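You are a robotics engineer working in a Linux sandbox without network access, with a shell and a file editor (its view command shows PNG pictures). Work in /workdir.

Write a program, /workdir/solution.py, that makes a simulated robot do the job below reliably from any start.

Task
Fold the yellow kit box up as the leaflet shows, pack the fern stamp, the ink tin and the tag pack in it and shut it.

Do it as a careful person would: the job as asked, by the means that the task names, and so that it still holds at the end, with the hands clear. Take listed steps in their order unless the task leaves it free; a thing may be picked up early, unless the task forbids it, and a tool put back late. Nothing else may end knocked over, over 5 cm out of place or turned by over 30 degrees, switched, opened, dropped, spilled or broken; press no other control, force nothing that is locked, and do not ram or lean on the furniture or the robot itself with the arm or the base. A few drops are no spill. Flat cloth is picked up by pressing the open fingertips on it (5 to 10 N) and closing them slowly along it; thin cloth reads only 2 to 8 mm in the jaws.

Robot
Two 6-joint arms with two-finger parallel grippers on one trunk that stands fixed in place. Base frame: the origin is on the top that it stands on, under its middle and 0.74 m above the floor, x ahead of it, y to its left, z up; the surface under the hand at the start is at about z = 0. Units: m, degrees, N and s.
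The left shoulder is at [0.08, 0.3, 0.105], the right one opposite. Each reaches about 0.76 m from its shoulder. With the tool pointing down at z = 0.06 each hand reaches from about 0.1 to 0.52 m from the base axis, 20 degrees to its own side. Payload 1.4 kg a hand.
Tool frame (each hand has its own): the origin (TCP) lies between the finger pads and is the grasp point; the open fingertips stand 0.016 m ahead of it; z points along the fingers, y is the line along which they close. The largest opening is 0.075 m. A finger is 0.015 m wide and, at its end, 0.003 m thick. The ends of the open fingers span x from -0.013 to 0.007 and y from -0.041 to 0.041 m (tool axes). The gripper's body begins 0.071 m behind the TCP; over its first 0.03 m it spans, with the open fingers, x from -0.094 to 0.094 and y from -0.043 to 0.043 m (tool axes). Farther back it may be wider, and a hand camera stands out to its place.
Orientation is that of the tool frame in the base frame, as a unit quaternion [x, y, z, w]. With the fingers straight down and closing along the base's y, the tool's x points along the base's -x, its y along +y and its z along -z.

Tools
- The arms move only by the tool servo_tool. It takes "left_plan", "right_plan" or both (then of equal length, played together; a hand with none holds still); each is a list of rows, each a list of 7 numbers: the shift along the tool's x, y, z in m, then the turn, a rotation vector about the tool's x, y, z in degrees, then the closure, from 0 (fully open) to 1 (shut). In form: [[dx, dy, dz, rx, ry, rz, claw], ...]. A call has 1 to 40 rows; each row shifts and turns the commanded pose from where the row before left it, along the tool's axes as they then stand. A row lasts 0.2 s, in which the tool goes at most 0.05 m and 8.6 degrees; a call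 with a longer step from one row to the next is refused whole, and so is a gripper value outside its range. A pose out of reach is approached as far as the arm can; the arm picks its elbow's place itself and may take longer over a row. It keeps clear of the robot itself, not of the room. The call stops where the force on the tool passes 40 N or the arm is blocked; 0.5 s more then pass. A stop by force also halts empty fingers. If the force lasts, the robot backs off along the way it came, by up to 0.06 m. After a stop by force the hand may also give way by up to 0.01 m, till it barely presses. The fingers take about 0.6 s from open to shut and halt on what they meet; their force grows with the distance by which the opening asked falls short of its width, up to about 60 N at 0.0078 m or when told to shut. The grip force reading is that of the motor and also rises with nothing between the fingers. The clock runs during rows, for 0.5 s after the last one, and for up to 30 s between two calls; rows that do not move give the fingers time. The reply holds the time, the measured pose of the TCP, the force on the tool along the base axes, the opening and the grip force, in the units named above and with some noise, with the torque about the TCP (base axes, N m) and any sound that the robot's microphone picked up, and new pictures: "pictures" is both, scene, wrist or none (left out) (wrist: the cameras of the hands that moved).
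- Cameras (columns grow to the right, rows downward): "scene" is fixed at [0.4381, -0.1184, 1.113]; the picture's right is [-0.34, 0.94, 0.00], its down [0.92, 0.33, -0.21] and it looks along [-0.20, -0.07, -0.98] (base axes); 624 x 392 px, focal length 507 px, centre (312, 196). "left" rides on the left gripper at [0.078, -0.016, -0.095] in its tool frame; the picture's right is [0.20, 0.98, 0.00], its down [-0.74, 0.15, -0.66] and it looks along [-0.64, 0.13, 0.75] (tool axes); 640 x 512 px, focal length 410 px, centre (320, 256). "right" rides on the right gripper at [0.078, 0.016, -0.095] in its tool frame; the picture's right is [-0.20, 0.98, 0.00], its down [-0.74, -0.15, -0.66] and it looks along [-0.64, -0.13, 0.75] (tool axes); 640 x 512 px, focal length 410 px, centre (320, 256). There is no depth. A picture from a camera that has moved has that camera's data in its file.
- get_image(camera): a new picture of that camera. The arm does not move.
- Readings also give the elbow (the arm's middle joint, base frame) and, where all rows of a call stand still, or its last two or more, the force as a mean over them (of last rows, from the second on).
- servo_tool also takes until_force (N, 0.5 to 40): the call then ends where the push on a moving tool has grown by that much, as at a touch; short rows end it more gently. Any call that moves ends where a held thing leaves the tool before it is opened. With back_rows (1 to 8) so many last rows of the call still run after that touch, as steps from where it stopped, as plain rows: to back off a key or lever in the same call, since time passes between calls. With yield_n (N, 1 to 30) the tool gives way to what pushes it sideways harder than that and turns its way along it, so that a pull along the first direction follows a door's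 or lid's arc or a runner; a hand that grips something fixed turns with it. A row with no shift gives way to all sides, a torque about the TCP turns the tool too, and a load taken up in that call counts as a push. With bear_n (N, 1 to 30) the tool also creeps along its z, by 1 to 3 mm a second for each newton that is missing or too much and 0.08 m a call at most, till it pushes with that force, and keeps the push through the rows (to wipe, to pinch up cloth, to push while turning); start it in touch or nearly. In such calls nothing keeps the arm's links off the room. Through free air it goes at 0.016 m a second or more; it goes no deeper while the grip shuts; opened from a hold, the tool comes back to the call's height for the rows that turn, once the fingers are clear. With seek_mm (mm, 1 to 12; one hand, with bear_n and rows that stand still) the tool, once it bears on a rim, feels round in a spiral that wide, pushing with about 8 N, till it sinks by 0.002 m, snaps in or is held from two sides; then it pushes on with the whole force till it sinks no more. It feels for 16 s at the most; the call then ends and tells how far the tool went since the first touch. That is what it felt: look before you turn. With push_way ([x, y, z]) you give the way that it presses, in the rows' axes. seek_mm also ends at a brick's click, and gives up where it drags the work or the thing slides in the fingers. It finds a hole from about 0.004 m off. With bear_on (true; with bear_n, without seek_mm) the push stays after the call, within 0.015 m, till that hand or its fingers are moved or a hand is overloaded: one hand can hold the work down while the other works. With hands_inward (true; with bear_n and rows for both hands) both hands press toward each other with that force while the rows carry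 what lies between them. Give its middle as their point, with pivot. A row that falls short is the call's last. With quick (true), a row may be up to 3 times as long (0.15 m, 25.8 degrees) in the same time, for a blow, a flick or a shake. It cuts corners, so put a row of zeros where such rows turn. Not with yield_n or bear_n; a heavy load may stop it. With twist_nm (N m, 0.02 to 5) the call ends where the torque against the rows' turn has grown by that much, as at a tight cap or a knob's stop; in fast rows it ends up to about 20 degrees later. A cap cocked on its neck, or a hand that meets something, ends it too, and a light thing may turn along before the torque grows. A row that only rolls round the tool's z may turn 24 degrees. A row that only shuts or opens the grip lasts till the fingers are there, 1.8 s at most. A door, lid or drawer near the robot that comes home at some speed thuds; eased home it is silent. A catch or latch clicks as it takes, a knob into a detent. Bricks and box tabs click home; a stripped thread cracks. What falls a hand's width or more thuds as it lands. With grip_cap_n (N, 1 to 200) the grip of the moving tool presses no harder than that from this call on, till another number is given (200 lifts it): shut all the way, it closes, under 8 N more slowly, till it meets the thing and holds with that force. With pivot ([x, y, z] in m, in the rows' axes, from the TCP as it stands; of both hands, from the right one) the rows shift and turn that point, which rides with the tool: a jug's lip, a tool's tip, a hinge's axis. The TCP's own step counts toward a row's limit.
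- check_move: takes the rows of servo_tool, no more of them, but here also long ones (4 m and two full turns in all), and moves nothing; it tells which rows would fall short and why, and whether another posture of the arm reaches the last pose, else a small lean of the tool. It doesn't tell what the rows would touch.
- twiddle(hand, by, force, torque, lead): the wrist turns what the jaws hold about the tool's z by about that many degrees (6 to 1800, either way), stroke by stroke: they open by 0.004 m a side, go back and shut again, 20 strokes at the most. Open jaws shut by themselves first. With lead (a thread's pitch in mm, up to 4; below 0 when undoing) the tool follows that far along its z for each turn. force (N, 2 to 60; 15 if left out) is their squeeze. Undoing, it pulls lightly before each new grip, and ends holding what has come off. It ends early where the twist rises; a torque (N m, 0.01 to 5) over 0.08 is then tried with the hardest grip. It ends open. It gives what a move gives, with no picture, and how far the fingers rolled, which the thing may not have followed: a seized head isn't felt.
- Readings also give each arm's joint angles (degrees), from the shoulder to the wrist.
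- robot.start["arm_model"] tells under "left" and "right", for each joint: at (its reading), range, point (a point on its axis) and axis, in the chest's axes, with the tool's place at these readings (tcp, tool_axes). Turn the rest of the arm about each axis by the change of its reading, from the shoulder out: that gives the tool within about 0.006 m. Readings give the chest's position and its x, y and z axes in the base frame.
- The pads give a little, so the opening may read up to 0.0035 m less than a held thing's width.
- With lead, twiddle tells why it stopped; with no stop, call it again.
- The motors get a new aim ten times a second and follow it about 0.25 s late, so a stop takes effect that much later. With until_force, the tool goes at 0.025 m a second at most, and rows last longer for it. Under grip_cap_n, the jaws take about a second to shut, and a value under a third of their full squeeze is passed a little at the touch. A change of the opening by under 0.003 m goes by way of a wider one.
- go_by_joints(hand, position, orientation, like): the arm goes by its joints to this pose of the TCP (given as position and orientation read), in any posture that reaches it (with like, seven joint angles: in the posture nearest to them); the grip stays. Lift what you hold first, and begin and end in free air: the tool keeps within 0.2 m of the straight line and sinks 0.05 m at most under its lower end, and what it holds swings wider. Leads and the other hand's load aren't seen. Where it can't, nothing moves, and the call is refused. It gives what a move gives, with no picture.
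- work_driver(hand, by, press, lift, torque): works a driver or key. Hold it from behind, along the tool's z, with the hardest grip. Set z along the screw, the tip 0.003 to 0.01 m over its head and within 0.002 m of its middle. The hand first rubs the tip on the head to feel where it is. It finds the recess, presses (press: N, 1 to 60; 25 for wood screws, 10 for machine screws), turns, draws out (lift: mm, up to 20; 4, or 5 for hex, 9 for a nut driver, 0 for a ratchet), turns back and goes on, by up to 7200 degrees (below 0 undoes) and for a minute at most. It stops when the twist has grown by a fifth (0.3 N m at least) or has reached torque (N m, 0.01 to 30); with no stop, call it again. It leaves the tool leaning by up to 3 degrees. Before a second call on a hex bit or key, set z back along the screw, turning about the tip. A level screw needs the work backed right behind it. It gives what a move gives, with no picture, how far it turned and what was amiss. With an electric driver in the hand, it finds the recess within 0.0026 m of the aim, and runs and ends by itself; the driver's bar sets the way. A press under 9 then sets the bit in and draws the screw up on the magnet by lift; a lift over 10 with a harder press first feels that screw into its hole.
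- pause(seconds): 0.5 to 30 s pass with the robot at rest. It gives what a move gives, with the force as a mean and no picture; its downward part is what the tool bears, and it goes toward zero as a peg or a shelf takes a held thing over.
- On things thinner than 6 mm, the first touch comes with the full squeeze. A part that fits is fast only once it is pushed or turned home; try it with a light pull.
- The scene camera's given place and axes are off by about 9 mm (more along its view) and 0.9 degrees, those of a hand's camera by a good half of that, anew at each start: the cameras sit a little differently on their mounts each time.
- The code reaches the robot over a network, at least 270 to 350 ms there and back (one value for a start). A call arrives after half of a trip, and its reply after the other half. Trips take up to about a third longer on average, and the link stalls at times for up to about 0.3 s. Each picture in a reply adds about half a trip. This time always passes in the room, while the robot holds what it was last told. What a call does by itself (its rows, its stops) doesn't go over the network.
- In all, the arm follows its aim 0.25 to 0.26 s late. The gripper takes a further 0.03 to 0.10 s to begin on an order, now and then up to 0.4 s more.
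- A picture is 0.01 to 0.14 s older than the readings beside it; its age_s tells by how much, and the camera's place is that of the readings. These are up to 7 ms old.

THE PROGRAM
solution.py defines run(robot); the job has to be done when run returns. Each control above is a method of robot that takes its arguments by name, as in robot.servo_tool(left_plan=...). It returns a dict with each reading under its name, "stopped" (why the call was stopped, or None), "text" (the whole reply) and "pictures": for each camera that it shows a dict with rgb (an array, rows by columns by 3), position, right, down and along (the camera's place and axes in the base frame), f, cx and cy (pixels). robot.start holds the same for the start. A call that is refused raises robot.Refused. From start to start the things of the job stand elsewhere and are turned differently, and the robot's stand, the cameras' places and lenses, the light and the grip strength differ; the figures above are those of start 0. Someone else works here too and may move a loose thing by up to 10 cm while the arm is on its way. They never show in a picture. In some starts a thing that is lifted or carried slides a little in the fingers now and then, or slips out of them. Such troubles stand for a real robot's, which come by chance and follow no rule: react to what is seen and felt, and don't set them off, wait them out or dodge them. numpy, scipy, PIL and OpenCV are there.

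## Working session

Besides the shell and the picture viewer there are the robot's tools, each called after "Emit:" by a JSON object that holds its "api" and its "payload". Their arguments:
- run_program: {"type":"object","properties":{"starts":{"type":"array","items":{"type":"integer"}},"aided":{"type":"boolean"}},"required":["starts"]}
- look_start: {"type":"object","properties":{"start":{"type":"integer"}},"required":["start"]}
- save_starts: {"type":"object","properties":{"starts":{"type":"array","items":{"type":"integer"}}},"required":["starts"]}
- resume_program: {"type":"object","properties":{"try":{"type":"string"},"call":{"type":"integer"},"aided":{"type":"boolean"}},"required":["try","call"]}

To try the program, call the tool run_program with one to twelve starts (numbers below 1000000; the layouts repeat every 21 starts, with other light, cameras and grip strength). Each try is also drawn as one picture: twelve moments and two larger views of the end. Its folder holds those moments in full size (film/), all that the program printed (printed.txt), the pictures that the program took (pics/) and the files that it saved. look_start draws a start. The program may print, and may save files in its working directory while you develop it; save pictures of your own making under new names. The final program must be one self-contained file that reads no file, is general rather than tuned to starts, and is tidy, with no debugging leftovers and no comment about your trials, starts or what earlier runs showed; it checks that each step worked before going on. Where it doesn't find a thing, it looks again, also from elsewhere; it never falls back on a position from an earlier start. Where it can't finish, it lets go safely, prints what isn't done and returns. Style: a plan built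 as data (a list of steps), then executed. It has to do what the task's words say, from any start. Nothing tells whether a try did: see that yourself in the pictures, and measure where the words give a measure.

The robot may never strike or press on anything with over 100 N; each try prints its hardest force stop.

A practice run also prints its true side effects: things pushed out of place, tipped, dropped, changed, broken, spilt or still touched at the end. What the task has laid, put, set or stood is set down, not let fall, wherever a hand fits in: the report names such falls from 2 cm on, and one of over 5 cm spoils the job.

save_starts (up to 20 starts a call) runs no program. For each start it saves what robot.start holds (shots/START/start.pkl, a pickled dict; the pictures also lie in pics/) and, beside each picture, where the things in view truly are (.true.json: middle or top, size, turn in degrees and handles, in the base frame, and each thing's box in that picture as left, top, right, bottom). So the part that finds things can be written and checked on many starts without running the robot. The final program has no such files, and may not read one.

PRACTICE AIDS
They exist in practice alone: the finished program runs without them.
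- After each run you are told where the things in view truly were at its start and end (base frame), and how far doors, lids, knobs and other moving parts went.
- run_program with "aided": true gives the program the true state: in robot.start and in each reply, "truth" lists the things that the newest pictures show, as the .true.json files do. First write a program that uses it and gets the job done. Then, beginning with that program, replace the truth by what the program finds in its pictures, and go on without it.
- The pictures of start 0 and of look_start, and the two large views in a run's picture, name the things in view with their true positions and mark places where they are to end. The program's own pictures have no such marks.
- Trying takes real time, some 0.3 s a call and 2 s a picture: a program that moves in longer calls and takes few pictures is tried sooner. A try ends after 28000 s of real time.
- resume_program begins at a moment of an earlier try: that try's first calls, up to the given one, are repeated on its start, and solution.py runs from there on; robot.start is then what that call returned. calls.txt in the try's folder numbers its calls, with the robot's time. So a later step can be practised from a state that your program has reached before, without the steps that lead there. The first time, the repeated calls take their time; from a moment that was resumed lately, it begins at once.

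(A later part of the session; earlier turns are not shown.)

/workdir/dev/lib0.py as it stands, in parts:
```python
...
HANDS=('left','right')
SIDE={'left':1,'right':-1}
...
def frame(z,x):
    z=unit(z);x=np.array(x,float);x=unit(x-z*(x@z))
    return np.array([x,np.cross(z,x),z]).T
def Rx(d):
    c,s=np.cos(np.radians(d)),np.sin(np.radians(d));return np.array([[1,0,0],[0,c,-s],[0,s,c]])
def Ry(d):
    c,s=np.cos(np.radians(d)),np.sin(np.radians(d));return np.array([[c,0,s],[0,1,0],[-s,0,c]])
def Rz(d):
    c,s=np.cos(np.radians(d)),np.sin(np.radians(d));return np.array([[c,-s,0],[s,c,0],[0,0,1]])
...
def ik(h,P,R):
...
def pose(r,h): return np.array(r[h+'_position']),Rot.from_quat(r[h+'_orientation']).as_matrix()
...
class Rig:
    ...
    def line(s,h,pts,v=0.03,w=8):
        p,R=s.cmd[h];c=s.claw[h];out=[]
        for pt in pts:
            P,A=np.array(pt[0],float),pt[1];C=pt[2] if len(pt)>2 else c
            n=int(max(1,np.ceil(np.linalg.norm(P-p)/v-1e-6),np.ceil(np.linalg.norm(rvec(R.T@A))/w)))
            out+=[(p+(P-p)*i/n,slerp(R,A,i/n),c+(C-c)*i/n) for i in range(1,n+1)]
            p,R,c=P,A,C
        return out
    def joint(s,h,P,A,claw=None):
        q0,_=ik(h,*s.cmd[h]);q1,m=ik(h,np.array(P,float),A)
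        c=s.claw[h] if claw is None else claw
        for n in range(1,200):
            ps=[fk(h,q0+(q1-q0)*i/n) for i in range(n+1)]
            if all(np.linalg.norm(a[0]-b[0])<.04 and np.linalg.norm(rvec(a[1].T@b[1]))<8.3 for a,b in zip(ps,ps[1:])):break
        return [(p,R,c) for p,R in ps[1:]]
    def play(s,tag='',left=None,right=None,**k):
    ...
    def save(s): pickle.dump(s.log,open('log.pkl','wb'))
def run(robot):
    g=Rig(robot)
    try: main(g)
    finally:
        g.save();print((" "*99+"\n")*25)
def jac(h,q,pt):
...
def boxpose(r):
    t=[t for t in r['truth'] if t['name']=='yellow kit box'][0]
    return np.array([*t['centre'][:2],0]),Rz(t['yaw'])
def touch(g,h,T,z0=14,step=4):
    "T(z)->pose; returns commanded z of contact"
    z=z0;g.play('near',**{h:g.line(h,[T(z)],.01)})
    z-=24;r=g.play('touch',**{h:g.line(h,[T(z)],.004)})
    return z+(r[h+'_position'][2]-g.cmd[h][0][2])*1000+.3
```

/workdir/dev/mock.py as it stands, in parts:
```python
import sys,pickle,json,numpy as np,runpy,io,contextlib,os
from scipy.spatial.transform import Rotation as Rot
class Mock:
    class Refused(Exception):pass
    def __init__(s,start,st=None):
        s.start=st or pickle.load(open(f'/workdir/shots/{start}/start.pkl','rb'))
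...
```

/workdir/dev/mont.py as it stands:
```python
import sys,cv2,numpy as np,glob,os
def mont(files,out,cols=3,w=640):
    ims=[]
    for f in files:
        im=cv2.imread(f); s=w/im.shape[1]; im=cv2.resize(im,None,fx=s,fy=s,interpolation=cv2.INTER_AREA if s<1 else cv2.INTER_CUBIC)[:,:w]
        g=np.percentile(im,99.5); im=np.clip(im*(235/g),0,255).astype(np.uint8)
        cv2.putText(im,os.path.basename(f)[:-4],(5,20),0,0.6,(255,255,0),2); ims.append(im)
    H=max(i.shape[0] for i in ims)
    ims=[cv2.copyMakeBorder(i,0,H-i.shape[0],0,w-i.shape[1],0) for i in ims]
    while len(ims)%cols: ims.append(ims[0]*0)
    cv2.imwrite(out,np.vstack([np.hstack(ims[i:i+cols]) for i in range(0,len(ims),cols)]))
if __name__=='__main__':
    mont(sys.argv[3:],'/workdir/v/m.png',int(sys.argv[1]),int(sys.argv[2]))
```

```bash
cd /workdir/dev; sed -i 's/g.save();print((" "\*99+"\\n")\*25)/g.save()/' lib0.py; cd /workdir/runs/007_start6/pics; grep -v '^ *$' ../printed.txt | sed -n '5,32p' | cut -c1-150;  python3 /workdir/dev/mont.py 3 480 $(ls *right.png | tail -5)
```

```text
#3 near t=7.8 | l [ 272.  -146.1   36.2] e[-1.  -1.3  1.3] r[0.3 0.1 0.2] F[0.5, -1.4, 0.1] w0.0  
#4 touch t=9.8 | l [ 271.5 -144.5   26.8] e[-1.5  0.3 15.9] r[-0.4 -0.1  0.3] F[-0.6, 0.6, 7.8] w0.0  
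       box [0.281, -0.19, 0.002] 10.0 tilt0 BW=0 FW=0 IW=0 LBE=0 LFE=0 LS=0 L=0 RBE=0 RFE=0 RS=0 WT=0 
#5 hold t=10.9 | l [ 271.6 -144.4   26.5] e[-1.4  0.4 19.4] r[-0.5  0.   0.2] F[-1.6, 0.4, 9.1] w0.0  
#6 near t=12.5 | r [ 308.4 -347.5   42.1] e[-0.2 -1.2  2. ] r[-1.  -0.6  0. ] F[-0.2, -0.3, 0.2] w75.1  
       box [0.281, -0.19, 0.002] 10.0 tilt0 BW=0 FW=0 IW=0 LBE=0 LFE=0 LS=0 RBE=0 RFE=0 RS=0 WT=0 
#7 touch t=14.5 | r [ 311.  -348.4   25.7] e[ 2.4 -2.1  9.6] r[-0.9 -0.8 -0.1] F[1.0, -0.5, 6.8] w74.8  
12.24437294583586 -0.10076627227636586
#8 in t=15.9 | r [ 310.2 -347.8   26.2] e[ 1.6 -1.5  3.2] r[-0.9 -0.7 -0.1] F[-0.2, -0.8, 3.3] w75.1  
#9 in t=17.9 | r [ 310.  -344.5   24.8] e[  4.1 -13.    1.8] r[-3.1 -1.   0.3] F[0.6, -3.6, 3.8] w75.1  
#10 in t=19.9 | r [ 309.  -333.2   24.3] e[  5.7 -16.5   1.3] r[-3.9 -1.3  0.4] F[2.0, -4.3, 4.1] w75.1  
#11 in t=21.2 | r [ 307.8 -329.2   25.3] e[  4.5 -12.5  -3.7] r[-3.1 -1.1  0.4] F[-0.3, -1.7, 0.3] w75.1  
       box [0.281, -0.19, 0.002] 10.0 tilt0 BW=0 FW=0 IW=0 LBE=0 LFE=0 LS=0 L=0 RBE=0 RFE=0 RS=0 WT=0 
#12 in t=22.4 | r [ 307.9 -329.1   28.7] e[  4.6 -12.4  -6.3] r[-3.2 -0.9  0.4] F[1.2, -2.4, -0.9] w75.1  
       box [0.281, -0.19, 0.002] 10.0 tilt0 BW=0 FW=2 IW=0 LBE=0 LFE=0 LS=0 L=0 RBE=0 RFE=0 RS=0 WT=0 
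#13 in t=23.8 | r [ 307.7 -328.6   33.3] e[  4.7 -13.8  -7.7] r[-3.2 -1.2  0.4] F[0.6, -4.1, -0.9] w75.1  
       box [0.281, -0.19, 0.002] 10.0 tilt0 BW=0 FW=3 IW=1 LBE=0 LFE=0 LS=0 L=0 RBE=0 RFE=0 RS=0 WT=1 
#14 in t=25.6 | r [ 301.8 -312.8   47.1] e[-0.2 -4.  -3.9] r[-1.4  0.1  0.5] F[0.4, 0.1, -0.6] w75.1  
       box [0.281, -0.19, 0.002] 10.0 tilt0 BW=0 FW=0 IW=1 LBE=0 LFE=0 LS=0 L=0 RBE=0 RFE=0 RS=0 WT=1 
#15 in t=27.4 | r [ 297.9 -303.5   56.5] e[-2.8 -1.5 -4.5] r[-0.5  0.9  0.1] F[-0.1, 0.4, -0.5] w75.1  
#16 in t=31.6 | r [ 306.7 -343.7   50.9] e[-1.9  2.6 -0.1] r[ 0.  -0.1 -0.2] F[0.3, 0.2, 0.4] w75.1  
       box [0.281, -0.19, 0.002] 10.0 tilt0 BW=0 FW=0 IW=1 LBE=0 LFE=0 LS=0 RBE=0 RFE=0 RS=0 WT=1 
#17 up t=32.8 | r [ 307.6 -343.3  103. ] e[-1.   3.  -3.1] r[ 0.3  0.8 -0.1] F[-1.5, -0.3, -0.3] w75.1  
       box [0.281, -0.19, 0.002] 10.0 tilt0 BW=0 FW=0 IW=1 LBE=0 LFE=0 LS=0 L=0 RBE=0 RFE=0 RS=0 WT=1 
Traceback (most recent call last):
```

View /workdir/v/m.png

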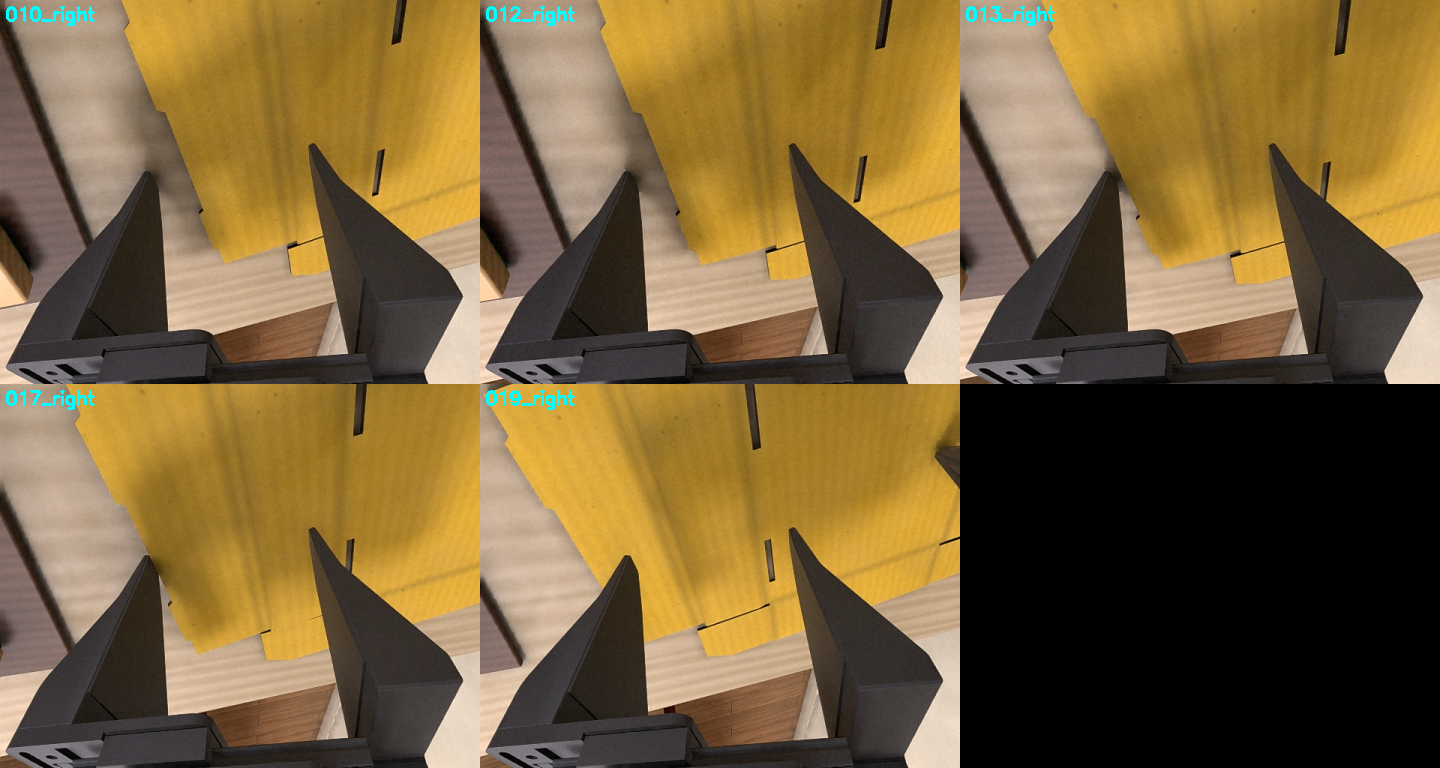

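```bash
cd /workdir/dev; cat > e2.py <<'EOF'
def main(g):
    o,B=boxpose(g.r)
    def T(p,R,claw,f=0):
        R=B@R
        return (o+B@np.array(p)/1000-R@[0,f*.0375*(1-claw),.016],R,claw)
    RL=frame([0,-.5,-1],Y)
    RR=frame([0,.3,-1],-X)
    g.play('up',right=g.joint('right',[.25,-.55,.16],frame([.1,-.1,-1],-X)),left=g.joint('left',[.38,.28,.2],frame([.3,0,-1],-X)))
    g.play('over',right=g.joint('right',*T([0,-190,45],RR,0,-1)),left=g.joint('left',*T([0,55,120],RL,1)))
    zl=touch(g,'left',lambda z:T([0,55,z],RL,1),20)
    g.play('hold',left=g.line('left',[T([0,55,zl-25],RL,1)]))
    z0=touch(g,'right',lambda z:T([0,-186,z],RR,0,-1));print(zl,z0)
    P=lambda L:g.line('right',[T([0,y,z0+z],RR,0,-1) for y,z in L],.005)
    g.play('in',right=P([(-186,-3),(-150,-3)]),pictures='wrist')
    g.play('lift',right=P([(-148,20),(-135,40),(-120,55)]),pictures='wrist')
    g.play('off',right=P([(-195,55)]),pictures='wrist')
    g.play('up',right=g.line('right',[T([0,-195,80],RR,0,-1)]))
    RR=frame([-.2,.2,-1],-Y)
    g.play('over',right=g.joint('right',*T([150,-100,70],frame([0,0,-1],-Y),0,-1)))
    z0=touch(g,'right',lambda z:T([144,-40,z],RR,0,-1));print(zl,z0)
    P=lambda L:g.line('right',[T([x,-40,z0+z],RR,0,-1) for x,z in L],.005)
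    g.play('in',right=P([(144,-3),(100,-3)]),pictures='wrist')
    g.play('lift',right=P([(100,15),(95,25),(90,30)]),pictures='wrist')
    g.play('off',right=P([(150,30)]),pictures='wrist')
    g.play('in',right=P([(150,4),(115,4),(95,20),(80,25)]),pictures='wrist')
    g.play('off',right=P([(150,30)]),pictures='wrist')
    g.play('in',right=P([(150,10),(115,10),(95,20),(80,30),(60,30)]),pictures='wrist')
    g.play('off',right=P([(150,40)]),pictures='wrist')
    g.play('in',right=P([(150,10),(115,10),(95,20),(80,30),(60,30),(50,10)]),pictures='wrist')
    g.play('off',right=P([(70,40),(150,40)]),pictures='wrist')
    for i in range(3): g.play('wait',right=P([(150,40)])*25)
EOF
cat lib0.py e2.py > ../solution.py; python3 mock.py 6 2>&1 | tail -1
```

```text
mock ok 26 91.4
```

Emit:
{"api": "run_program", "payload": {"starts": [6], "aided": true}}

```text
start 6: the program ran to its end; ended at 94 s after 26 calls; force stops 0; side effects: kit box is still touched; picture: runs/008_start6/film.png
truly, at the start (base frame, m): yellow kit box middle [0.281, -0.19, 0.002], turned 10.0 degrees; fern stamp middle [0.337, -0.471, 0.015], turned 87.0 degrees; yellow kit box inside top [0.28, -0.188, 0.003], turned 10.0 degrees; ink tin middle [0.249, -0.465, 0.015], turned 87.0 degrees; tag pack middle [0.161, -0.46, 0.015], turned 87.0 degrees; folded teal t-shirt middle [0.075, -0.675, 0.031], turned 91.0 degrees; orange t-shirt middle [0.325, -0.644, 0.032], its own corners (two of the hem, then the upper outer ends) [[0.293, -0.622, 0.001], [0.293, -0.642, 0.003], [0.341, -0.734, 0.001], [0.261, -0.582, 0.006]], the middle of its top edge [0.436, -0.61, 0.004], 21% lying open; folded teal t-shirt middle [0.065, -0.679, 0.01], turned 89.0 degrees; yellow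 t-shirt middle [0.3, 0.184, 0.032], its own corners (two of the hem, then the upper outer ends) [[0.332, 0.162, 0.001], [0.332, 0.182, 0.003], [0.284, 0.274, 0.001], [0.364, 0.122, 0.006]], the middle of its top edge [0.189, 0.15, 0.004], 21% lying open; goods board middle [0.249, -0.465, 0.003], turned 87.0 degrees; baren knob middle [0.205, -0.83, 0.017], turned -90.0 degrees; yellow kit box lid flap middle [0.23, 0.093, 0.003], turned to 0.0 degrees (shut 90.0, open 0.0); yellow kit box right lid wing middle [0.344, 0.024, 0.002], turned to -0.0 degrees (shut 90.0, open 0.0); baren cover middle [0.175, -0.935, 0.011], turned 90.0 degrees; yellow kit box inner wall middle [0.308, -0.342, 0.002], turned to 0.0 degrees (shut 90.0, open 0.0); yellow kit box left front ear middle [0.19, -0.31, 0.002], turned to -0.0 degrees (shut 90.0, open 0.0)
truly, at the end (base frame, m): yellow kit box middle [0.271, -0.204, 0.002], turned 7.0 degrees; fern stamp middle [0.337, -0.471, 0.015], turned 87.0 degrees; yellow kit box inside top [0.271, -0.203, 0.003], turned 7.0 degrees; ink tin middle [0.249, -0.465, 0.015], turned 87.0 degrees; tag pack middle [0.161, -0.46, 0.015], turned 87.0 degrees; yellow kit box back wall middle [0.259, -0.104, 0.002], turned to 0.0 degrees (shut 90.0, open 0.0); yellow kit box right side middle [0.381, -0.191, 0.002], turned to 0.4 degrees (shut 90.0, open 0.0); yellow kit box right front ear middle [0.393, -0.293, 0.002], turned to -0.0 degrees (shut 90.0, open 0.0); yellow kit box right back ear middle [0.369, -0.092, 0.002], turned to 0.0 degrees (shut 90.0, open 0.0); yellow kit box left back ear middle [0.15, -0.118, 0.002], turned to 0.1 degrees (shut 90.0, open 0.0); yellow kit box left side middle [0.161, -0.217, 0.002], turned to 0.1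 degrees (shut 90.0, open 0.0); yellow kit box lid middle [0.248, -0.01, 0.002], turned to 0.4 degrees (shut 90.0, open 0.0); yellow kit box front wall middle [0.283, -0.304, 0.002], turned to 0.1 degrees (shut 90.0, open 0.0); yellow kit box right lid wing middle [0.347, 0.005, 0.002], turned to -0.0 degrees (shut 90.0, open 0.0); yellow kit box left lid wing middle [0.148, -0.018, 0.002], turned to -0.0 degrees (shut 90.0, open 0.0); yellow kit box wall top middle [0.286, -0.332, 0.002], turned to 0.1 degrees (shut 90.0, open 0.0)
truly, parts that move: yellow kit box lid flap turns from 90 (shut) to 0 (open) degrees: 0 at the start, 0 to 0 on the way, 0 at the end; yellow kit box right lid wing turns from 90 (shut) to 0 (open) degrees: -0 at the start, -0 to -0 on the way, -0 at the end; yellow kit box inner wall turns from 90 (shut) to 0 (open) degrees: 0 at the start, 0 to 0.3 on the way, 0.2 at the end; yellow kit box left front ear turns from 90 (shut) to 0 (open) degrees: -0 at the start, -0 to -0 on the way, 0 at the end; yellow kit box wall top turns from 90 (shut) to 0 (open) degrees: 0 at the start, 0 to 0.1 on the way, 0.1 at the end; yellow kit box front wall turns from 90 (shut) to 0 (open) degrees: -0 at the start, -0 to 0.1 on the way, 0.1 at the end; yellow kit box back wall turns from 90 (shut) to 0 (open) degrees: 0.1 at the start, 0 to 0.2 on the way, 0 at the end; yellow kit box right front ear turns from 90 (shut) to 0 (open) degrees: -0 at the start, -0 to -0 on the way, -0 at the end
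RFE=0 RLW=0 RS=0 WT=0 
12.889164944001347 0.5496377539280897
#15 in t=37.1 | r [ 379.  -218.8   20.1] e[25.2  2.1 -0.2] r[ 0.8 -5.5  0.5] F[4.5, -1.5, 0.8] w74.8  
       box [0.278, -0.194, 0.002] 8.0 tilt0 BW=0 FW=0 IW=0 LBE=0 LS=0 L=0 RBE=0 RFE=0 RLW=0 RS=0 WT=0 
#16 lift t=39.8 | r [ 371.9 -224.8   44. ] e[28.  -2.2 -9.3] r[-0.7 -5.5 -0.8] F[4.6, -0.6, -4.6] w74.5  
       box [0.273, -0.199, 0.002] 7.0 tilt0 BW=0 FW=0 IW=0 LBE=0 LS=0 L=0 RBE=0 RFE=0 RLW=0 RS=0 WT=0 
#17 off t=43.2 | r [ 402.7 -213.9   55.6] e[-0.3 -1.7  2.3] r[-0.6 -0.6 -0. ] F[-0.6, 0.8, 0.4] w75.1  
       box [0.273, -0.199, 0.002] 7.0 tilt0 BW=0 FW=0 LBE=0 LLW=0 LS=0 L=0 RBE=0 RFE=0 RLW=0 RS=0 WT=0 
#18 in t=48.8 | r [ 369.1 -224.3   41.5] e[35.   0.1 -6.8] r[ 0.2 -7.2 -1.2] F[7.2, -0.6, -2.5] w74.5  
       box [0.27, -0.202, 0.002] 7.0 tilt0 BW=0 FW=0 IW=0 LBE=0 LS=0 L=0 RBE=0 RFE=0 RLW=0 RS=0 WT=0 
#19 off t=52.8 | r [ 402.1 -214.6   54.8] e[-0.9 -2.4  1.5] r[-0.5 -0.6 -0.1] F[-0.7, 0.3, 0.0] w75.1  
       box [0.27, -0.202, 0.002] 7.0 tilt0 BW=0 FW=0 LBE=0 LLW=0 LS=0 L=0 RBE=0 RFE=0 RLW=0 RS=0 WT=0 
#20 in t=58.5 | r [ 364.2 -229.4   46.1] e[49.8 -1.5 -7.2] r[-0.4 -9.5 -1.6] F[9.2, -1.6, -4.0] w74.2  {'right hand out of reach, approached as far as the arm can': 'row 24 (row 24: the arm would meet the other arm; short by 0.004 m and 0.0 degrees)'}
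       box [0.265, -0.205, 0.002] 7.0 tilt0 BW=0 FW=0 IW=0 LBE=0 LS=0 L=0 RBE=0 RFE=0 RLW=0 RS=0 WT=0 
#21 off t=63.3 | r [ 403.4 -213.2   64.6] e[ 0.4 -1.   1.3] r[-0.5 -0.6 -0.2] F[-1.2, 0.2, 0.1] w75.1  
       box [0.27, -0.204, 0.002] 7.0 tilt0 BW=0 FW=0 LBE=0 LLW=0 LS=0 L=0 RBE=0 RFE=0 RLW=0 RS=0 WT=0 
#22 in t=70.5 | r [ 366.8 -226.1   44.8] e[62.3  3.5 11.5] r[  1.7 -12.7  -3.2] F[12.5, -2.7, 6.2] w74.0  
       box [0.266, -0.205, 0.002] 7.0 tilt0 BW=0 FW=0 IW=0 LBE=0 LS=0 L=0 RBE=0 RFE=0 RLW=0 RS=0 WT=0 
#23 off t=76.2 | r [ 405.2 -213.5   63.6] e[ 2.2 -1.3  0.3] r[-0.5 -0.6 -0.1] F[-2.1, -0.6, -0.7] w75.1  
       box [0.27, -0.205, 0.002] 7.0 tilt0 BW=0 FW=0 LBE=0 LLW=0 LS=0 L=0 RBE=0 RFE=0 RLW=0 RS=0 WT=0 
#24 wait t=82.2 | r [ 405.4 -213.4   63.7] e[ 2.4 -1.2  0.4] r[-0.4 -0.7 -0.1] F[-2.5, 0.4, 0.0] w75.1  
       box [0.271, -0.204, 0.002] 7.0 tilt0 BW=0 FW=0 LBE=0 LLW=0 LS=0 L=0 RBE=0 RFE=0 RLW=0 RS=0 WT=0 
#25 wait t=88.0 | r [ 405.7 -213.4   63.8] e[ 2.7 -1.2  0.5] r[-0.4 -0.7 -0.1] F[-0.4, -0.3, -0.4] w75.1  
#26 wait t=93.9 | r [ 406.  -213.6   63.8] e[ 3.  -1.4  0.5] r[-0.4 -0.7 -0.1] F[-0.6, -0.2, 0.1] w75.1
```

```bash
cd /workdir/runs/008_start6/pics; grep -v '^ *$' ../printed.txt | sed -n '7,27p' | cut -c1-250;  python3 /workdir/dev/mont.py 4 480 $(ls *right.png | tail -n +2 | head -8)
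```

```text
#4 touch t=9.8 | l [ 270.4 -128.9   26.9] e[ 0.2 -0.1 16.6] r[-0.4 -0.3  0.5] F[-0.9, 1.6, 7.7] w0.0  
#5 hold t=10.9 | l [ 270.3 -128.9   26.4] e[ 0.1 -0.1 24.2] r[-0.6 -0.5  0.5] F[-2.2, 2.3, 11.1] w0.0  
#6 near t=12.5 | r [ 307.4 -344.    41.9] e[-0.5 -1.7  1.8] r[-0.7 -0.6  0.2] F[0.3, -0.1, 1.0] w75.1  
#7 touch t=14.5 | r [ 309.9 -345.1   25.8] e[ 2.  -2.8  9.7] r[-0.8 -0.9  0.2] F[0.6, -0.6, 6.3] w74.8  
       box [0.281, -0.19, 0.002] 10.0 tilt0 BW=0 FW=0 IW=0 LBE=0 LFE=0 L=0 RBE=0 RFE=0 RS=0 WT=0 
12.889164944001347 -0.00076627227636622
#8 in t=17.3 | r [ 307.8 -328.1   23.6] e[  6.2 -21.2   0.5] r[-5.1 -1.4  0.4] F[1.2, -6.1, 1.4] w75.1  
       box [0.281, -0.19, 0.002] 10.0 tilt0 BW=0 FW=0 IW=0 LBE=0 LFE=0 LS=0 L=0 RBE=0 RFE=0 RS=0 WT=0 
#9 lift t=21.3 | r [ 295.  -280.7   77.1] e[-1.4 -3.4 -4. ] r[-0.6  0.6  0.3] F[-0.2, -0.9, -1.0] w75.1  
#10 off t=25.2 | r [ 308.4 -349.2   80.7] e[-1.   2.  -0.4] r[ 0.2 -0.4  0. ] F[-1.4, 0.9, 0.1] w75.1  
#11 up t=26.4 | r [ 308.9 -348.8  101.8] e[-0.5  2.4 -4.3] r[0.3 0.3 0.1] F[-0.5, -0.4, -0.7] w75.1  
#12 over t=29.6 | r [ 406.4 -268.3   84.4] e[-2.8  0.6 -1.6] r[ 0.2  0.3 -0.2] F[-1.8, 0.1, -1.8] w75.1  
       box [0.281, -0.191, 0.002] 10.0 tilt0 BW=0 FW=0 IW=0 LBE=0 LS=0 L=0 RBE=0 RFE=0 RLW=0 RS=0 WT=0 
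#13 near t=32.0 | r [ 396.8 -215.2   38.1] e[-0.3 -1.9  1.3] r[-0.4 -0.5  0.2] F[-0.8, -0.2, 0.2] w75.1  
#14 touch t=34.0 | r [ 399.1 -213.8   23. ] e[ 2.  -0.5 10.2] r[-0.3 -1.1  0.2] F[-0.4, -0.8, 5.9] w74.8  
       box [0.282, -0.191, 0.002] 10.0 tilt0 BW=0 FW=0 IW=0 LBE=0 LS=0 L=0 RBE=0 RFE=0 RLW=0 RS=0 WT=0 
12.889164944001347 0.5496377539280897
#15 in t=37.1 | r [ 379.  -218.8   20.1] e[25.2  2.1 -0.2] r[ 0.8 -5.5  0.5] F[4.5, -1.5, 0.8] w74.8  
       box [0.278, -0.194, 0.002] 8.0 tilt0 BW=0 FW=0 IW=0 LBE=0 LS=0 L=0 RBE=0 RFE=0 RLW=0 RS=0 WT=0 
#16 lift t=39.8 | r [ 371.9 -224.8   44. ] e[28.  -2.2 -9.3] r[-0.7 -5.5 -0.8] F[4.6, -0.6, -4.6] w74.5  
       box [0.273, -0.199, 0.002] 7.0 tilt0 BW=0 FW=0 IW=0 LBE=0 LS=0 L=0 RBE=0 RFE=0 RLW=0 RS=0 WT=0 
```

View /workdir/v/m.png

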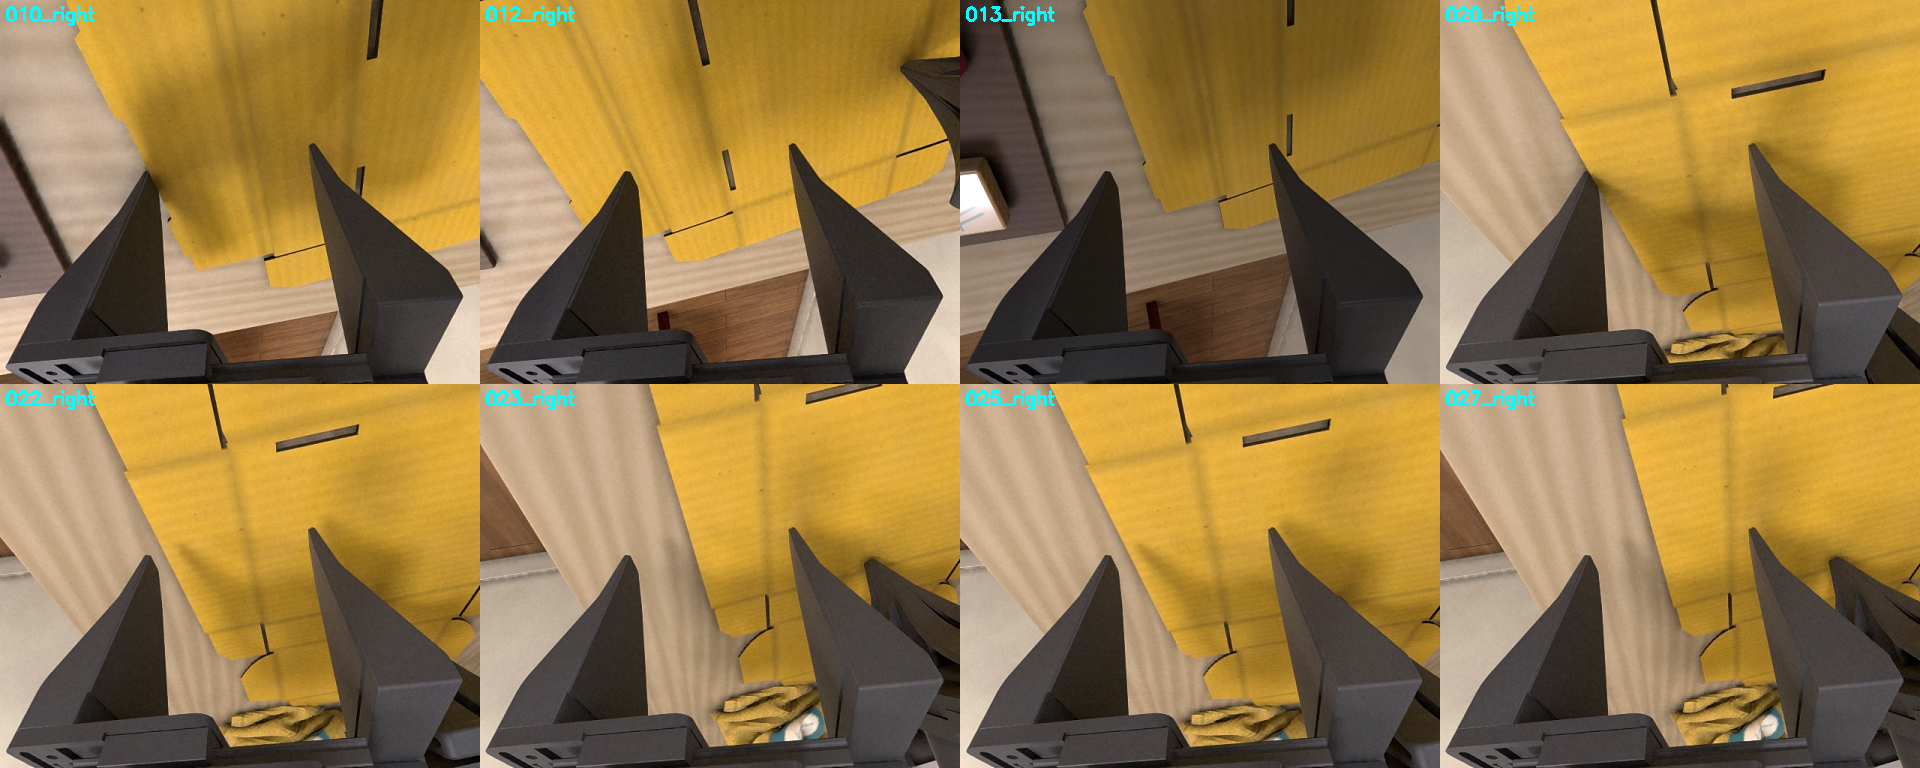

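```bash
cd /workdir/dev; cat > t.py <<'EOF'
from lib0 import *
import json
s=0.0004
v,u=np.meshgrid(np.arange(-.2,.33,s),np.arange(-.15,.15,s))
def rect(k):
    d=pickle.load(open(f'../shots/{k}/start.pkl','rb'));c=d['pictures']['scene']
    o,B=boxpose({'truth':json.load(open(f'../shots/{k}/pics/000_scene.true.json'))['things']})
    W=np.stack([u,v,0*u+.003],-1)@B.T+o-c['position']
    d=W@c['along'];mx=c['cx']+c['f']*(W@c['right'])/d;my=c['cy']+c['f']*(W@c['down'])/d
    return cv2.remap(c['rgb'][:,:,::-1].astype('f4'),mx.astype('f4'),my.astype('f4'),cv2.INTER_CUBIC),c['f']/c['position'][2]
def yel(im): return cv2.GaussianBlur(((im[...,2]+im[...,1])/2-im[...,0])/(im.sum(-1)+1),(0,0),3)
ref=rect(18)[0];acc=0;n=0
for k in range(40):
    im,q=rect(k)
    if q<400:continue
    H=np.eye(2,3,dtype='f4')
    a,b=[cv2.resize(yel(x),None,fx=.25,fy=.25,interpolation=cv2.INTER_AREA) for x in(ref,im)]
    _,H=cv2.findTransformECC(a,b,H,cv2.MOTION_AFFINE,(3,100,1e-5),None,15)
    _,H=cv2.findTransformECC(a,b,H,cv2.MOTION_AFFINE,(3,100,1e-5),None,1);H[:,2]*=4
    acc=acc+cv2.warpAffine(im,H,im.shape[1::-1],flags=cv2.INTER_LINEAR|cv2.WARP_INVERSE_MAP);n+=1
acc/=n;acc=acc+1.5*(acc-cv2.GaussianBlur(acc,(0,0),5))
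cv2.imwrite('../v/m.png',np.clip(acc*1.5,0,255));print(n)
EOF
python3 t.py; MUJOCO_GL=osmesa python3 -c "
import mujoco
m=mujoco.MjModel.from_xml_string('<mujoco><worldbody><geom size=\"1\"/></worldbody></mujoco>');r=mujoco.Renderer(m);print('ok')" 2>&1 | tail -1;  MUJOCO_GL=egl python3 -c "
import mujoco
m=mujoco.MjModel.from_xml_string('<mujoco><worldbody><geom size=\"1\"/></worldbody></mujoco>');r=mujoco.Renderer(m);print('ok')" 2>&1 | tail -1
```

```text
19
AttributeError: 'NoneType' object has no attribute 'glGetError'
AttributeError: 'NoneType' object has no attribute 'eglQueryString'[ WARN:0@3.594] global loadsave.cpp:1063 imwrite_ Unsupported depth image for selected encoder is fallbacked to CV_8U.
```

View /workdir/v/m.png

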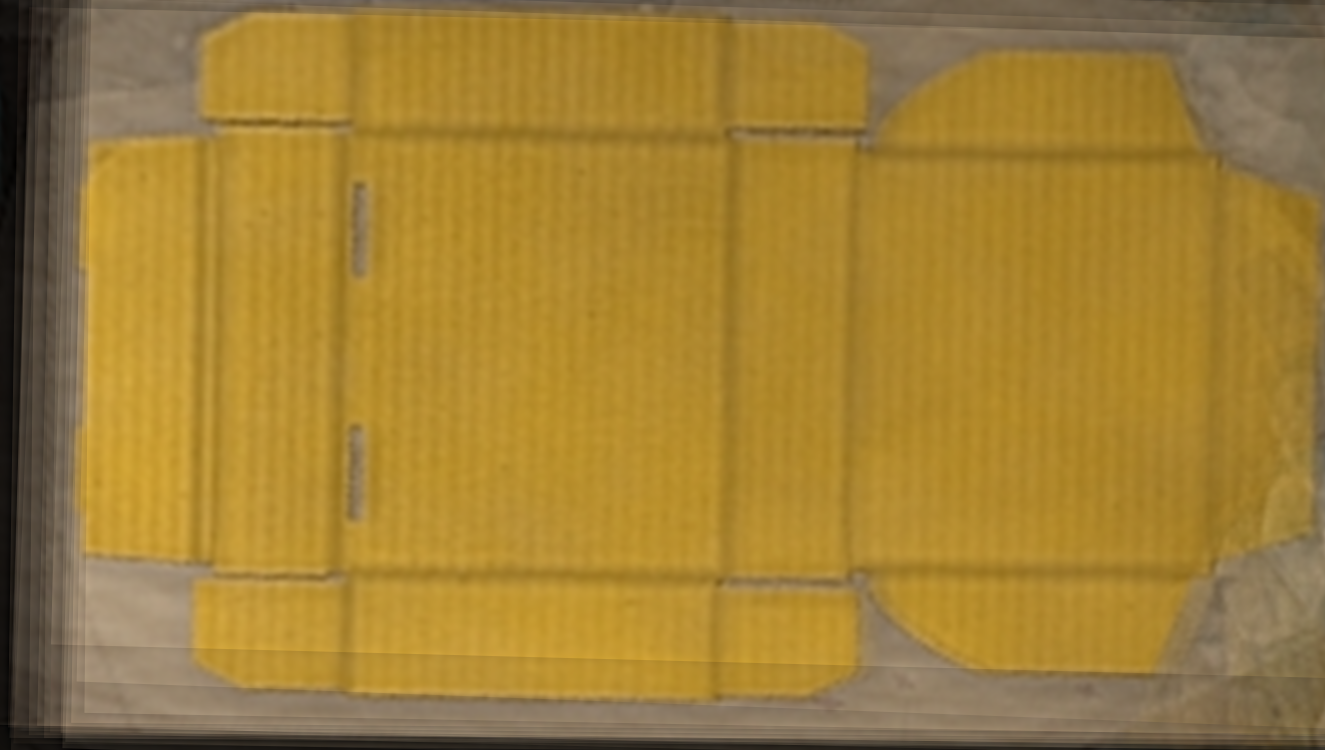

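```bash
cd /workdir/dev; cat > model.py <<'EOF'
CARD=2.8
def _panels():
    def sym(h): return [(x,y) for x,y in h]+[(-x,y) for x,y in h[::-1]]
    P={'base':(None,(0,0),(1,0),sym([(86.8,-76.9),(86.8,76)])),
       'FW':('base',(0,-76.9),(-1,0),sym([(86.8,-124.7),(86.8,-76.9)])),
       'WT':('FW',(0,-124.7),(-1,0),sym([(83.5,-131.4),(83.5,-124.7)])),
       'IW':('WT',(0,-131.4),(-1,0),sym([(30,-178),(32,-180),(63,-180),(65,-178),(80,-178),(83.5,-131.4)])),
       'BW':('base',(0,76),(1,0),sym([(86.8,76),(86.8,124.6)])),
       'L':('BW',(0,124.6),(1,0),sym([(81.7,124.6),(81.7,267.7)])),
       'LF':('L',(0,267.7),(1,0),sym([(79,267.7),(66,306.7)]))}
    for n,s in(('R',1),('L',-1)):
        m=lambda pts:[(s*x,y) for x,y in pts][::s]
        P[n+'S']=('base',(s*86.8,0),(0,-s),m([(86.8,-73.4),(134.7,-73.4),(134.7,73.4),(86.8,73.4)]))
        P[n+'FE']=(n+'S',(0,-73.4),(-1,0),m([(89.5,-132),(122,-132),(133,-113),(133,-73.4),(89.5,-73.4)]))
        P[n+'BE']=(n+'S',(0,73.4),(1,0),m([(89.5,73.4),(133,73.4),(133,110),(123,127.6),(89.5,127.6)]))
        P[n+'LW']=('L',(s*81.7,0),(0,-s),m([(81.7,131),(93,135),(104,146),(114,160),(121.7,176),(121.7,246),(81.7,261.5)]))
    return P
PANELS=_panels()
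def panel_frames(ang):
    F={}
    for n,(par,piv,ax,_) in PANELS.items():
        if par is None: F[n]=(np.eye(3),np.array([0,0,1.6]));continue
        a=ang.get(n,0);r=Rx(ax[0]*a) if ax[0] else Ry(ax[1]*a);p=np.array([*piv,0.]);R,t=F[par]
        F[n]=(R@r,t+R@(p-r@p))
    return F
LEVELS=[(16,-5,6.5,1.7),(8,-13,7,3.7),(-4,-25,7,7.5),(-14,-35,7,12),(-24,-46,7.5,16),(-34,-60,8,20),(-42,-90,8,24),(-60,-94,8,26)]
def hand_parts(h,w):
    parts=[]
    for s in(1,-1):
        rings=[[(x,s*(w/2+d),z) for x in(a,b) for d in(0,t)] for z,a,b,t in LEVELS]
        parts+=[np.array(a+b,float) for a,b in zip(rings,rings[1:])]
    box=lambda xs,ys,zs:np.array([(x,y,z) for x in xs for y in ys for z in zs],float)
    parts.append(box((-88,0),(-48,48),(-85,-60)))
    parts.append(np.array([(-44+30*np.cos(a),30*np.sin(a),z) for a in np.arange(8)*np.pi/4 for z in(-85,-200)]))
    cy=-16*SIDE[h]
    parts.append(np.vstack([box((-20,),(-4,4),(-118,-110)),box((75,),(cy-4,cy+4),(-110,-102))]))
    parts.append(box((70,98),(cy-13,cy+13),(-119,-92)))
    return parts
EOF
cat > t.py <<'EOF'
from lib0 import *
exec(open('model.py').read())
out=[]
for h in HANDS:
  acc=[]
  for k in range(40):
    d=pickle.load(open(f'../shots/{k}/start.pkl','rb'));c=d['pictures'][h];p,R=pose(d,h)
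    C=np.array([c['right'],c['down'],c['along']])@R;t=R.T@(c['position']-p)*1000
    if k<6:print(h,t,C.ravel(),c['f'],c['cx'],c['cy'],c['rgb'].shape)
    acc.append(c['rgb'])
  im=np.mean(acc,0)[:,:,::-1];im=(255*(im/255)**.6).astype('u1').copy()
  for P in hand_parts(h,75)[:15]:
    q=(P-t)@C.T;uv=q[:,:2]/q[:,2:]*410+[320,256]
    cv2.polylines(im,[cv2.convexHull(uv.astype('i4'))],1,(0,255,255),1)
  out.append(im)
cv2.imwrite('../v/m.png',np.hstack(out))
EOF
python3 t.py
```

```text
left [ 77.752 -16.714 -95.133] [ 0.203  0.979  0.    -0.737  0.153 -0.658 -0.644  0.133  0.753] 410.2 320.0 256.0 (512, 640, 3)
left [ 77.944 -15.922 -95.115] [ 0.204  0.979 -0.    -0.738  0.154 -0.657 -0.643  0.134  0.754] 410.2 320.0 256.0 (512, 640, 3)
left [ 78.658 -15.82  -95.206] [ 0.203  0.979  0.001 -0.737  0.153 -0.658 -0.645  0.133  0.753] 410.2 320.0 256.0 (512, 640, 3)
left [ 77.422 -16.033 -95.158] [ 0.205  0.979 -0.001 -0.739  0.154 -0.655 -0.641  0.135  0.755] 410.2 320.0 256.0 (512, 640, 3)
left [ 77.812 -15.476 -95.12 ] [ 0.203  0.979 -0.    -0.738  0.153 -0.657 -0.644  0.134  0.754] 410.2 320.0 256.0 (512, 640, 3)
left [ 78.724 -16.524 -95.184] [ 0.202  0.979 -0.001 -0.738  0.151 -0.658 -0.644  0.134  0.753] 410.2 320.0 256.0 (512, 640, 3)
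right [ 78.4    15.898 -94.396] [-0.203  0.979  0.001 -0.737 -0.152 -0.659 -0.645 -0.134  0.753] 410.2 320.0 256.0 (512, 640, 3)
right [ 77.547  16.164 -94.728] [-0.201  0.98   0.001 -0.74  -0.151 -0.656 -0.642 -0.133  0.755] 410.2 320.0 256.0 (512, 640, 3)
right [ 78.035  15.942 -94.599] [-0.202  0.979 -0.    -0.738 -0.153 -0.658 -0.644 -0.133  0.753] 410.2 320.0 256.0 (512, 640, 3)
right [ 77.6    16.069 -94.4  ] [-0.199  0.98   0.002 -0.74  -0.15  -0.655 -0.642 -0.132  0.755] 410.2 320.0 256.0 (512, 640, 3)
right [ 77.869  16.278 -94.47 ] [-0.201  0.979  0.001 -0.738 -0.151 -0.657 -0.644 -0.133  0.754] 410.2 320.0 256.0 (512, 640, 3)
right [ 77.92   16.323 -94.86 ] [-0.203  0.979  0.    -0.737 -0.153 -0.658 -0.644 -0.133  0.753] 410.2 320.0 256.0 (512, 640, 3)
```

View /workdir/v/m.png

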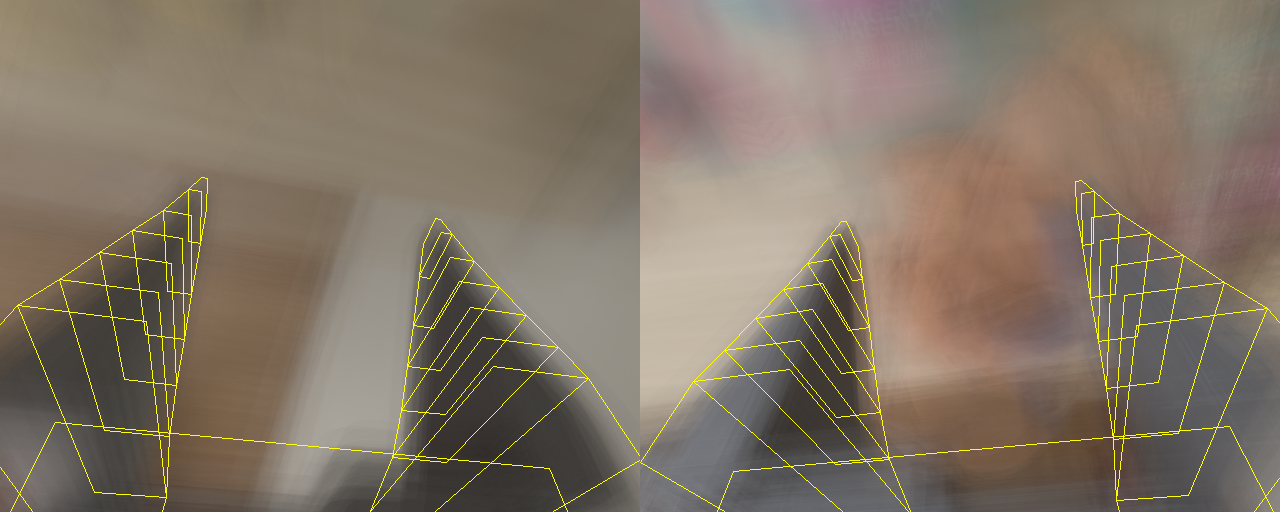

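```bash
cd /workdir; python3 - <<'EOF'
import cv2,numpy as np
a=cv2.imread('runs/006_start6/pics/020_right.png')[100:380,130:630]
b=cv2.imread('runs/008_start6/pics/023_right.png')[100:380,130:630]
o=[]
for im in(a,b):
    f=im.astype('f4');y=((f[...,2]+f[...,1])/2-f[...,0]);n=y/(f[...,2]+8)
    o.append(np.hstack([im,cv2.cvtColor(np.clip(n*300,0,255).astype('u1'),8)]))
cv2.imwrite('v/m.png',cv2.resize(np.vstack(o),None,fx=1.7,fy=1.7,interpolation=cv2.INTER_CUBIC))
EOF
```

```text
(no output)
```

View /workdir/v/m.png

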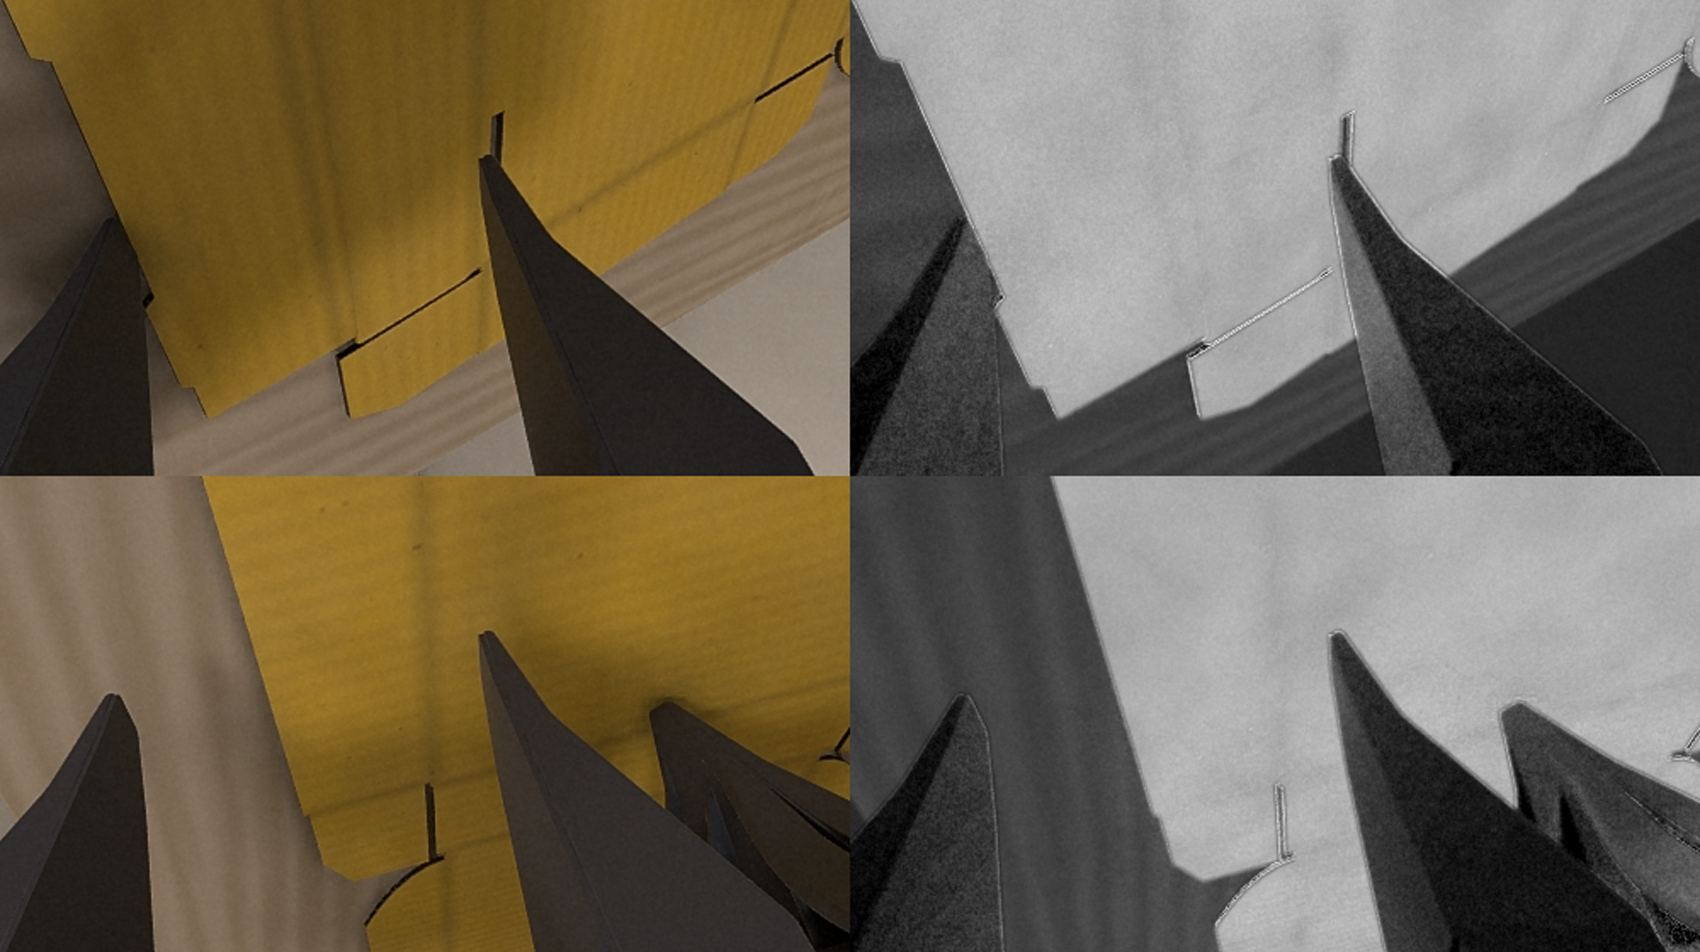

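```bash
cd /workdir/dev; cat > e3.py <<'EOF'
def main(g):
    o,B=boxpose(g.r)
    rng=np.random.default_rng(1)
    def T(p,R,claw,f=0):
        R=B@R
        return (o+B@np.array(p)/1000-R@[0,f*.0375*(1-claw),.016],R,claw)
    home={'right':([.25,-.55,.16],frame([.1,-.1,-1],-X)),'left':([.38,.28,.2],frame([.3,0,-1],-X))}
    g.play('up',**{h:g.joint(h,*home[h]) for h in HANDS})
    for h in ('right','left'):
        s=SIDE[h]
        g.play('mid',**{h:g.joint(h,*T([0,100 if s>0 else -60,150],frame([0.1,-.2*s,-1],[-.3,s,0]),0))},pictures='wrist')
        n=0
        while n<13:
            p=[rng.uniform(-110,110),rng.uniform(-130,130)+100*(s>0),rng.uniform(60,120)]
            a=rng.uniform(0,360)
            R=frame([*rng.uniform(-.6,.6,2),-1],Rz(a)@X)
            cam=np.array(p)+R@[78,0,-111];d=R@[-.8,0,.6]
            hit=cam-(R@[-.45,0,.9])*cam[2]/(R@[-.45,0,.9])[2]
            t=T(p,R,0);q,m=ik(h,*t[:2])
            if m<5 or q[1]<-15 or abs(hit[0])>100 or not -150<hit[1]<260:continue
            g.play('view',**{h:g.joint(h,*t)},pictures='wrist');n+=1
        g.play('mid',**{h:g.joint(h,*T([0,100 if s>0 else -60,170],frame([0.2,-.3*s,-1],[-.3,s,0]),0))})
        g.play('up',**{h:g.joint(h,*home[h])})
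EOF
cat lib0.py e3.py > ../solution.py; python3 mock.py 6 2>&1 | tail -1;python3 mock.py 2 2>&1 | tail -1; python3 mock.py 10 2>&1 | tail -1
python3 - <<'EOF'
s=open('/workdir/dev/lib0.py').read()
s=s.replace("""    try: main(g)
    finally:
        g.save()""","""    import sys
    so=sys.stdout;sys.stdout=open('out.txt','w')
    try: main(g)
    finally:
        g.save();sys.stdout.close();sys.stdout=so""")
open('/workdir/dev/lib0.py','w').write(s)
EOF
cat lib0.py e3.py > ../solution.py
```

```text
RuntimeError: mid left out of reach (array([63.451, 44.677, 31.474, 91.431, 92.175, -0.325]), np.float64(-3.431263825652664))
mock ok 33 98.8
mock ok 33 105.2
```

```bash
cd /workdir/dev; sed -i 's/frame(\[0.1,-.2\*s,-1\]/frame([0.2,-.4*s,-1]/; s/frame(\[0.2,-.3\*s,-1\]/frame([0.2,-.45*s,-1]/' e3.py;  cat lib0.py e3.py > ../solution.py; python3 mock.py 6 2>&1 | tail -1; python3 mock.py 10 2>&1 | tail -1
```

```text
mock ok 33 102.8
mock ok 33 105.0
```

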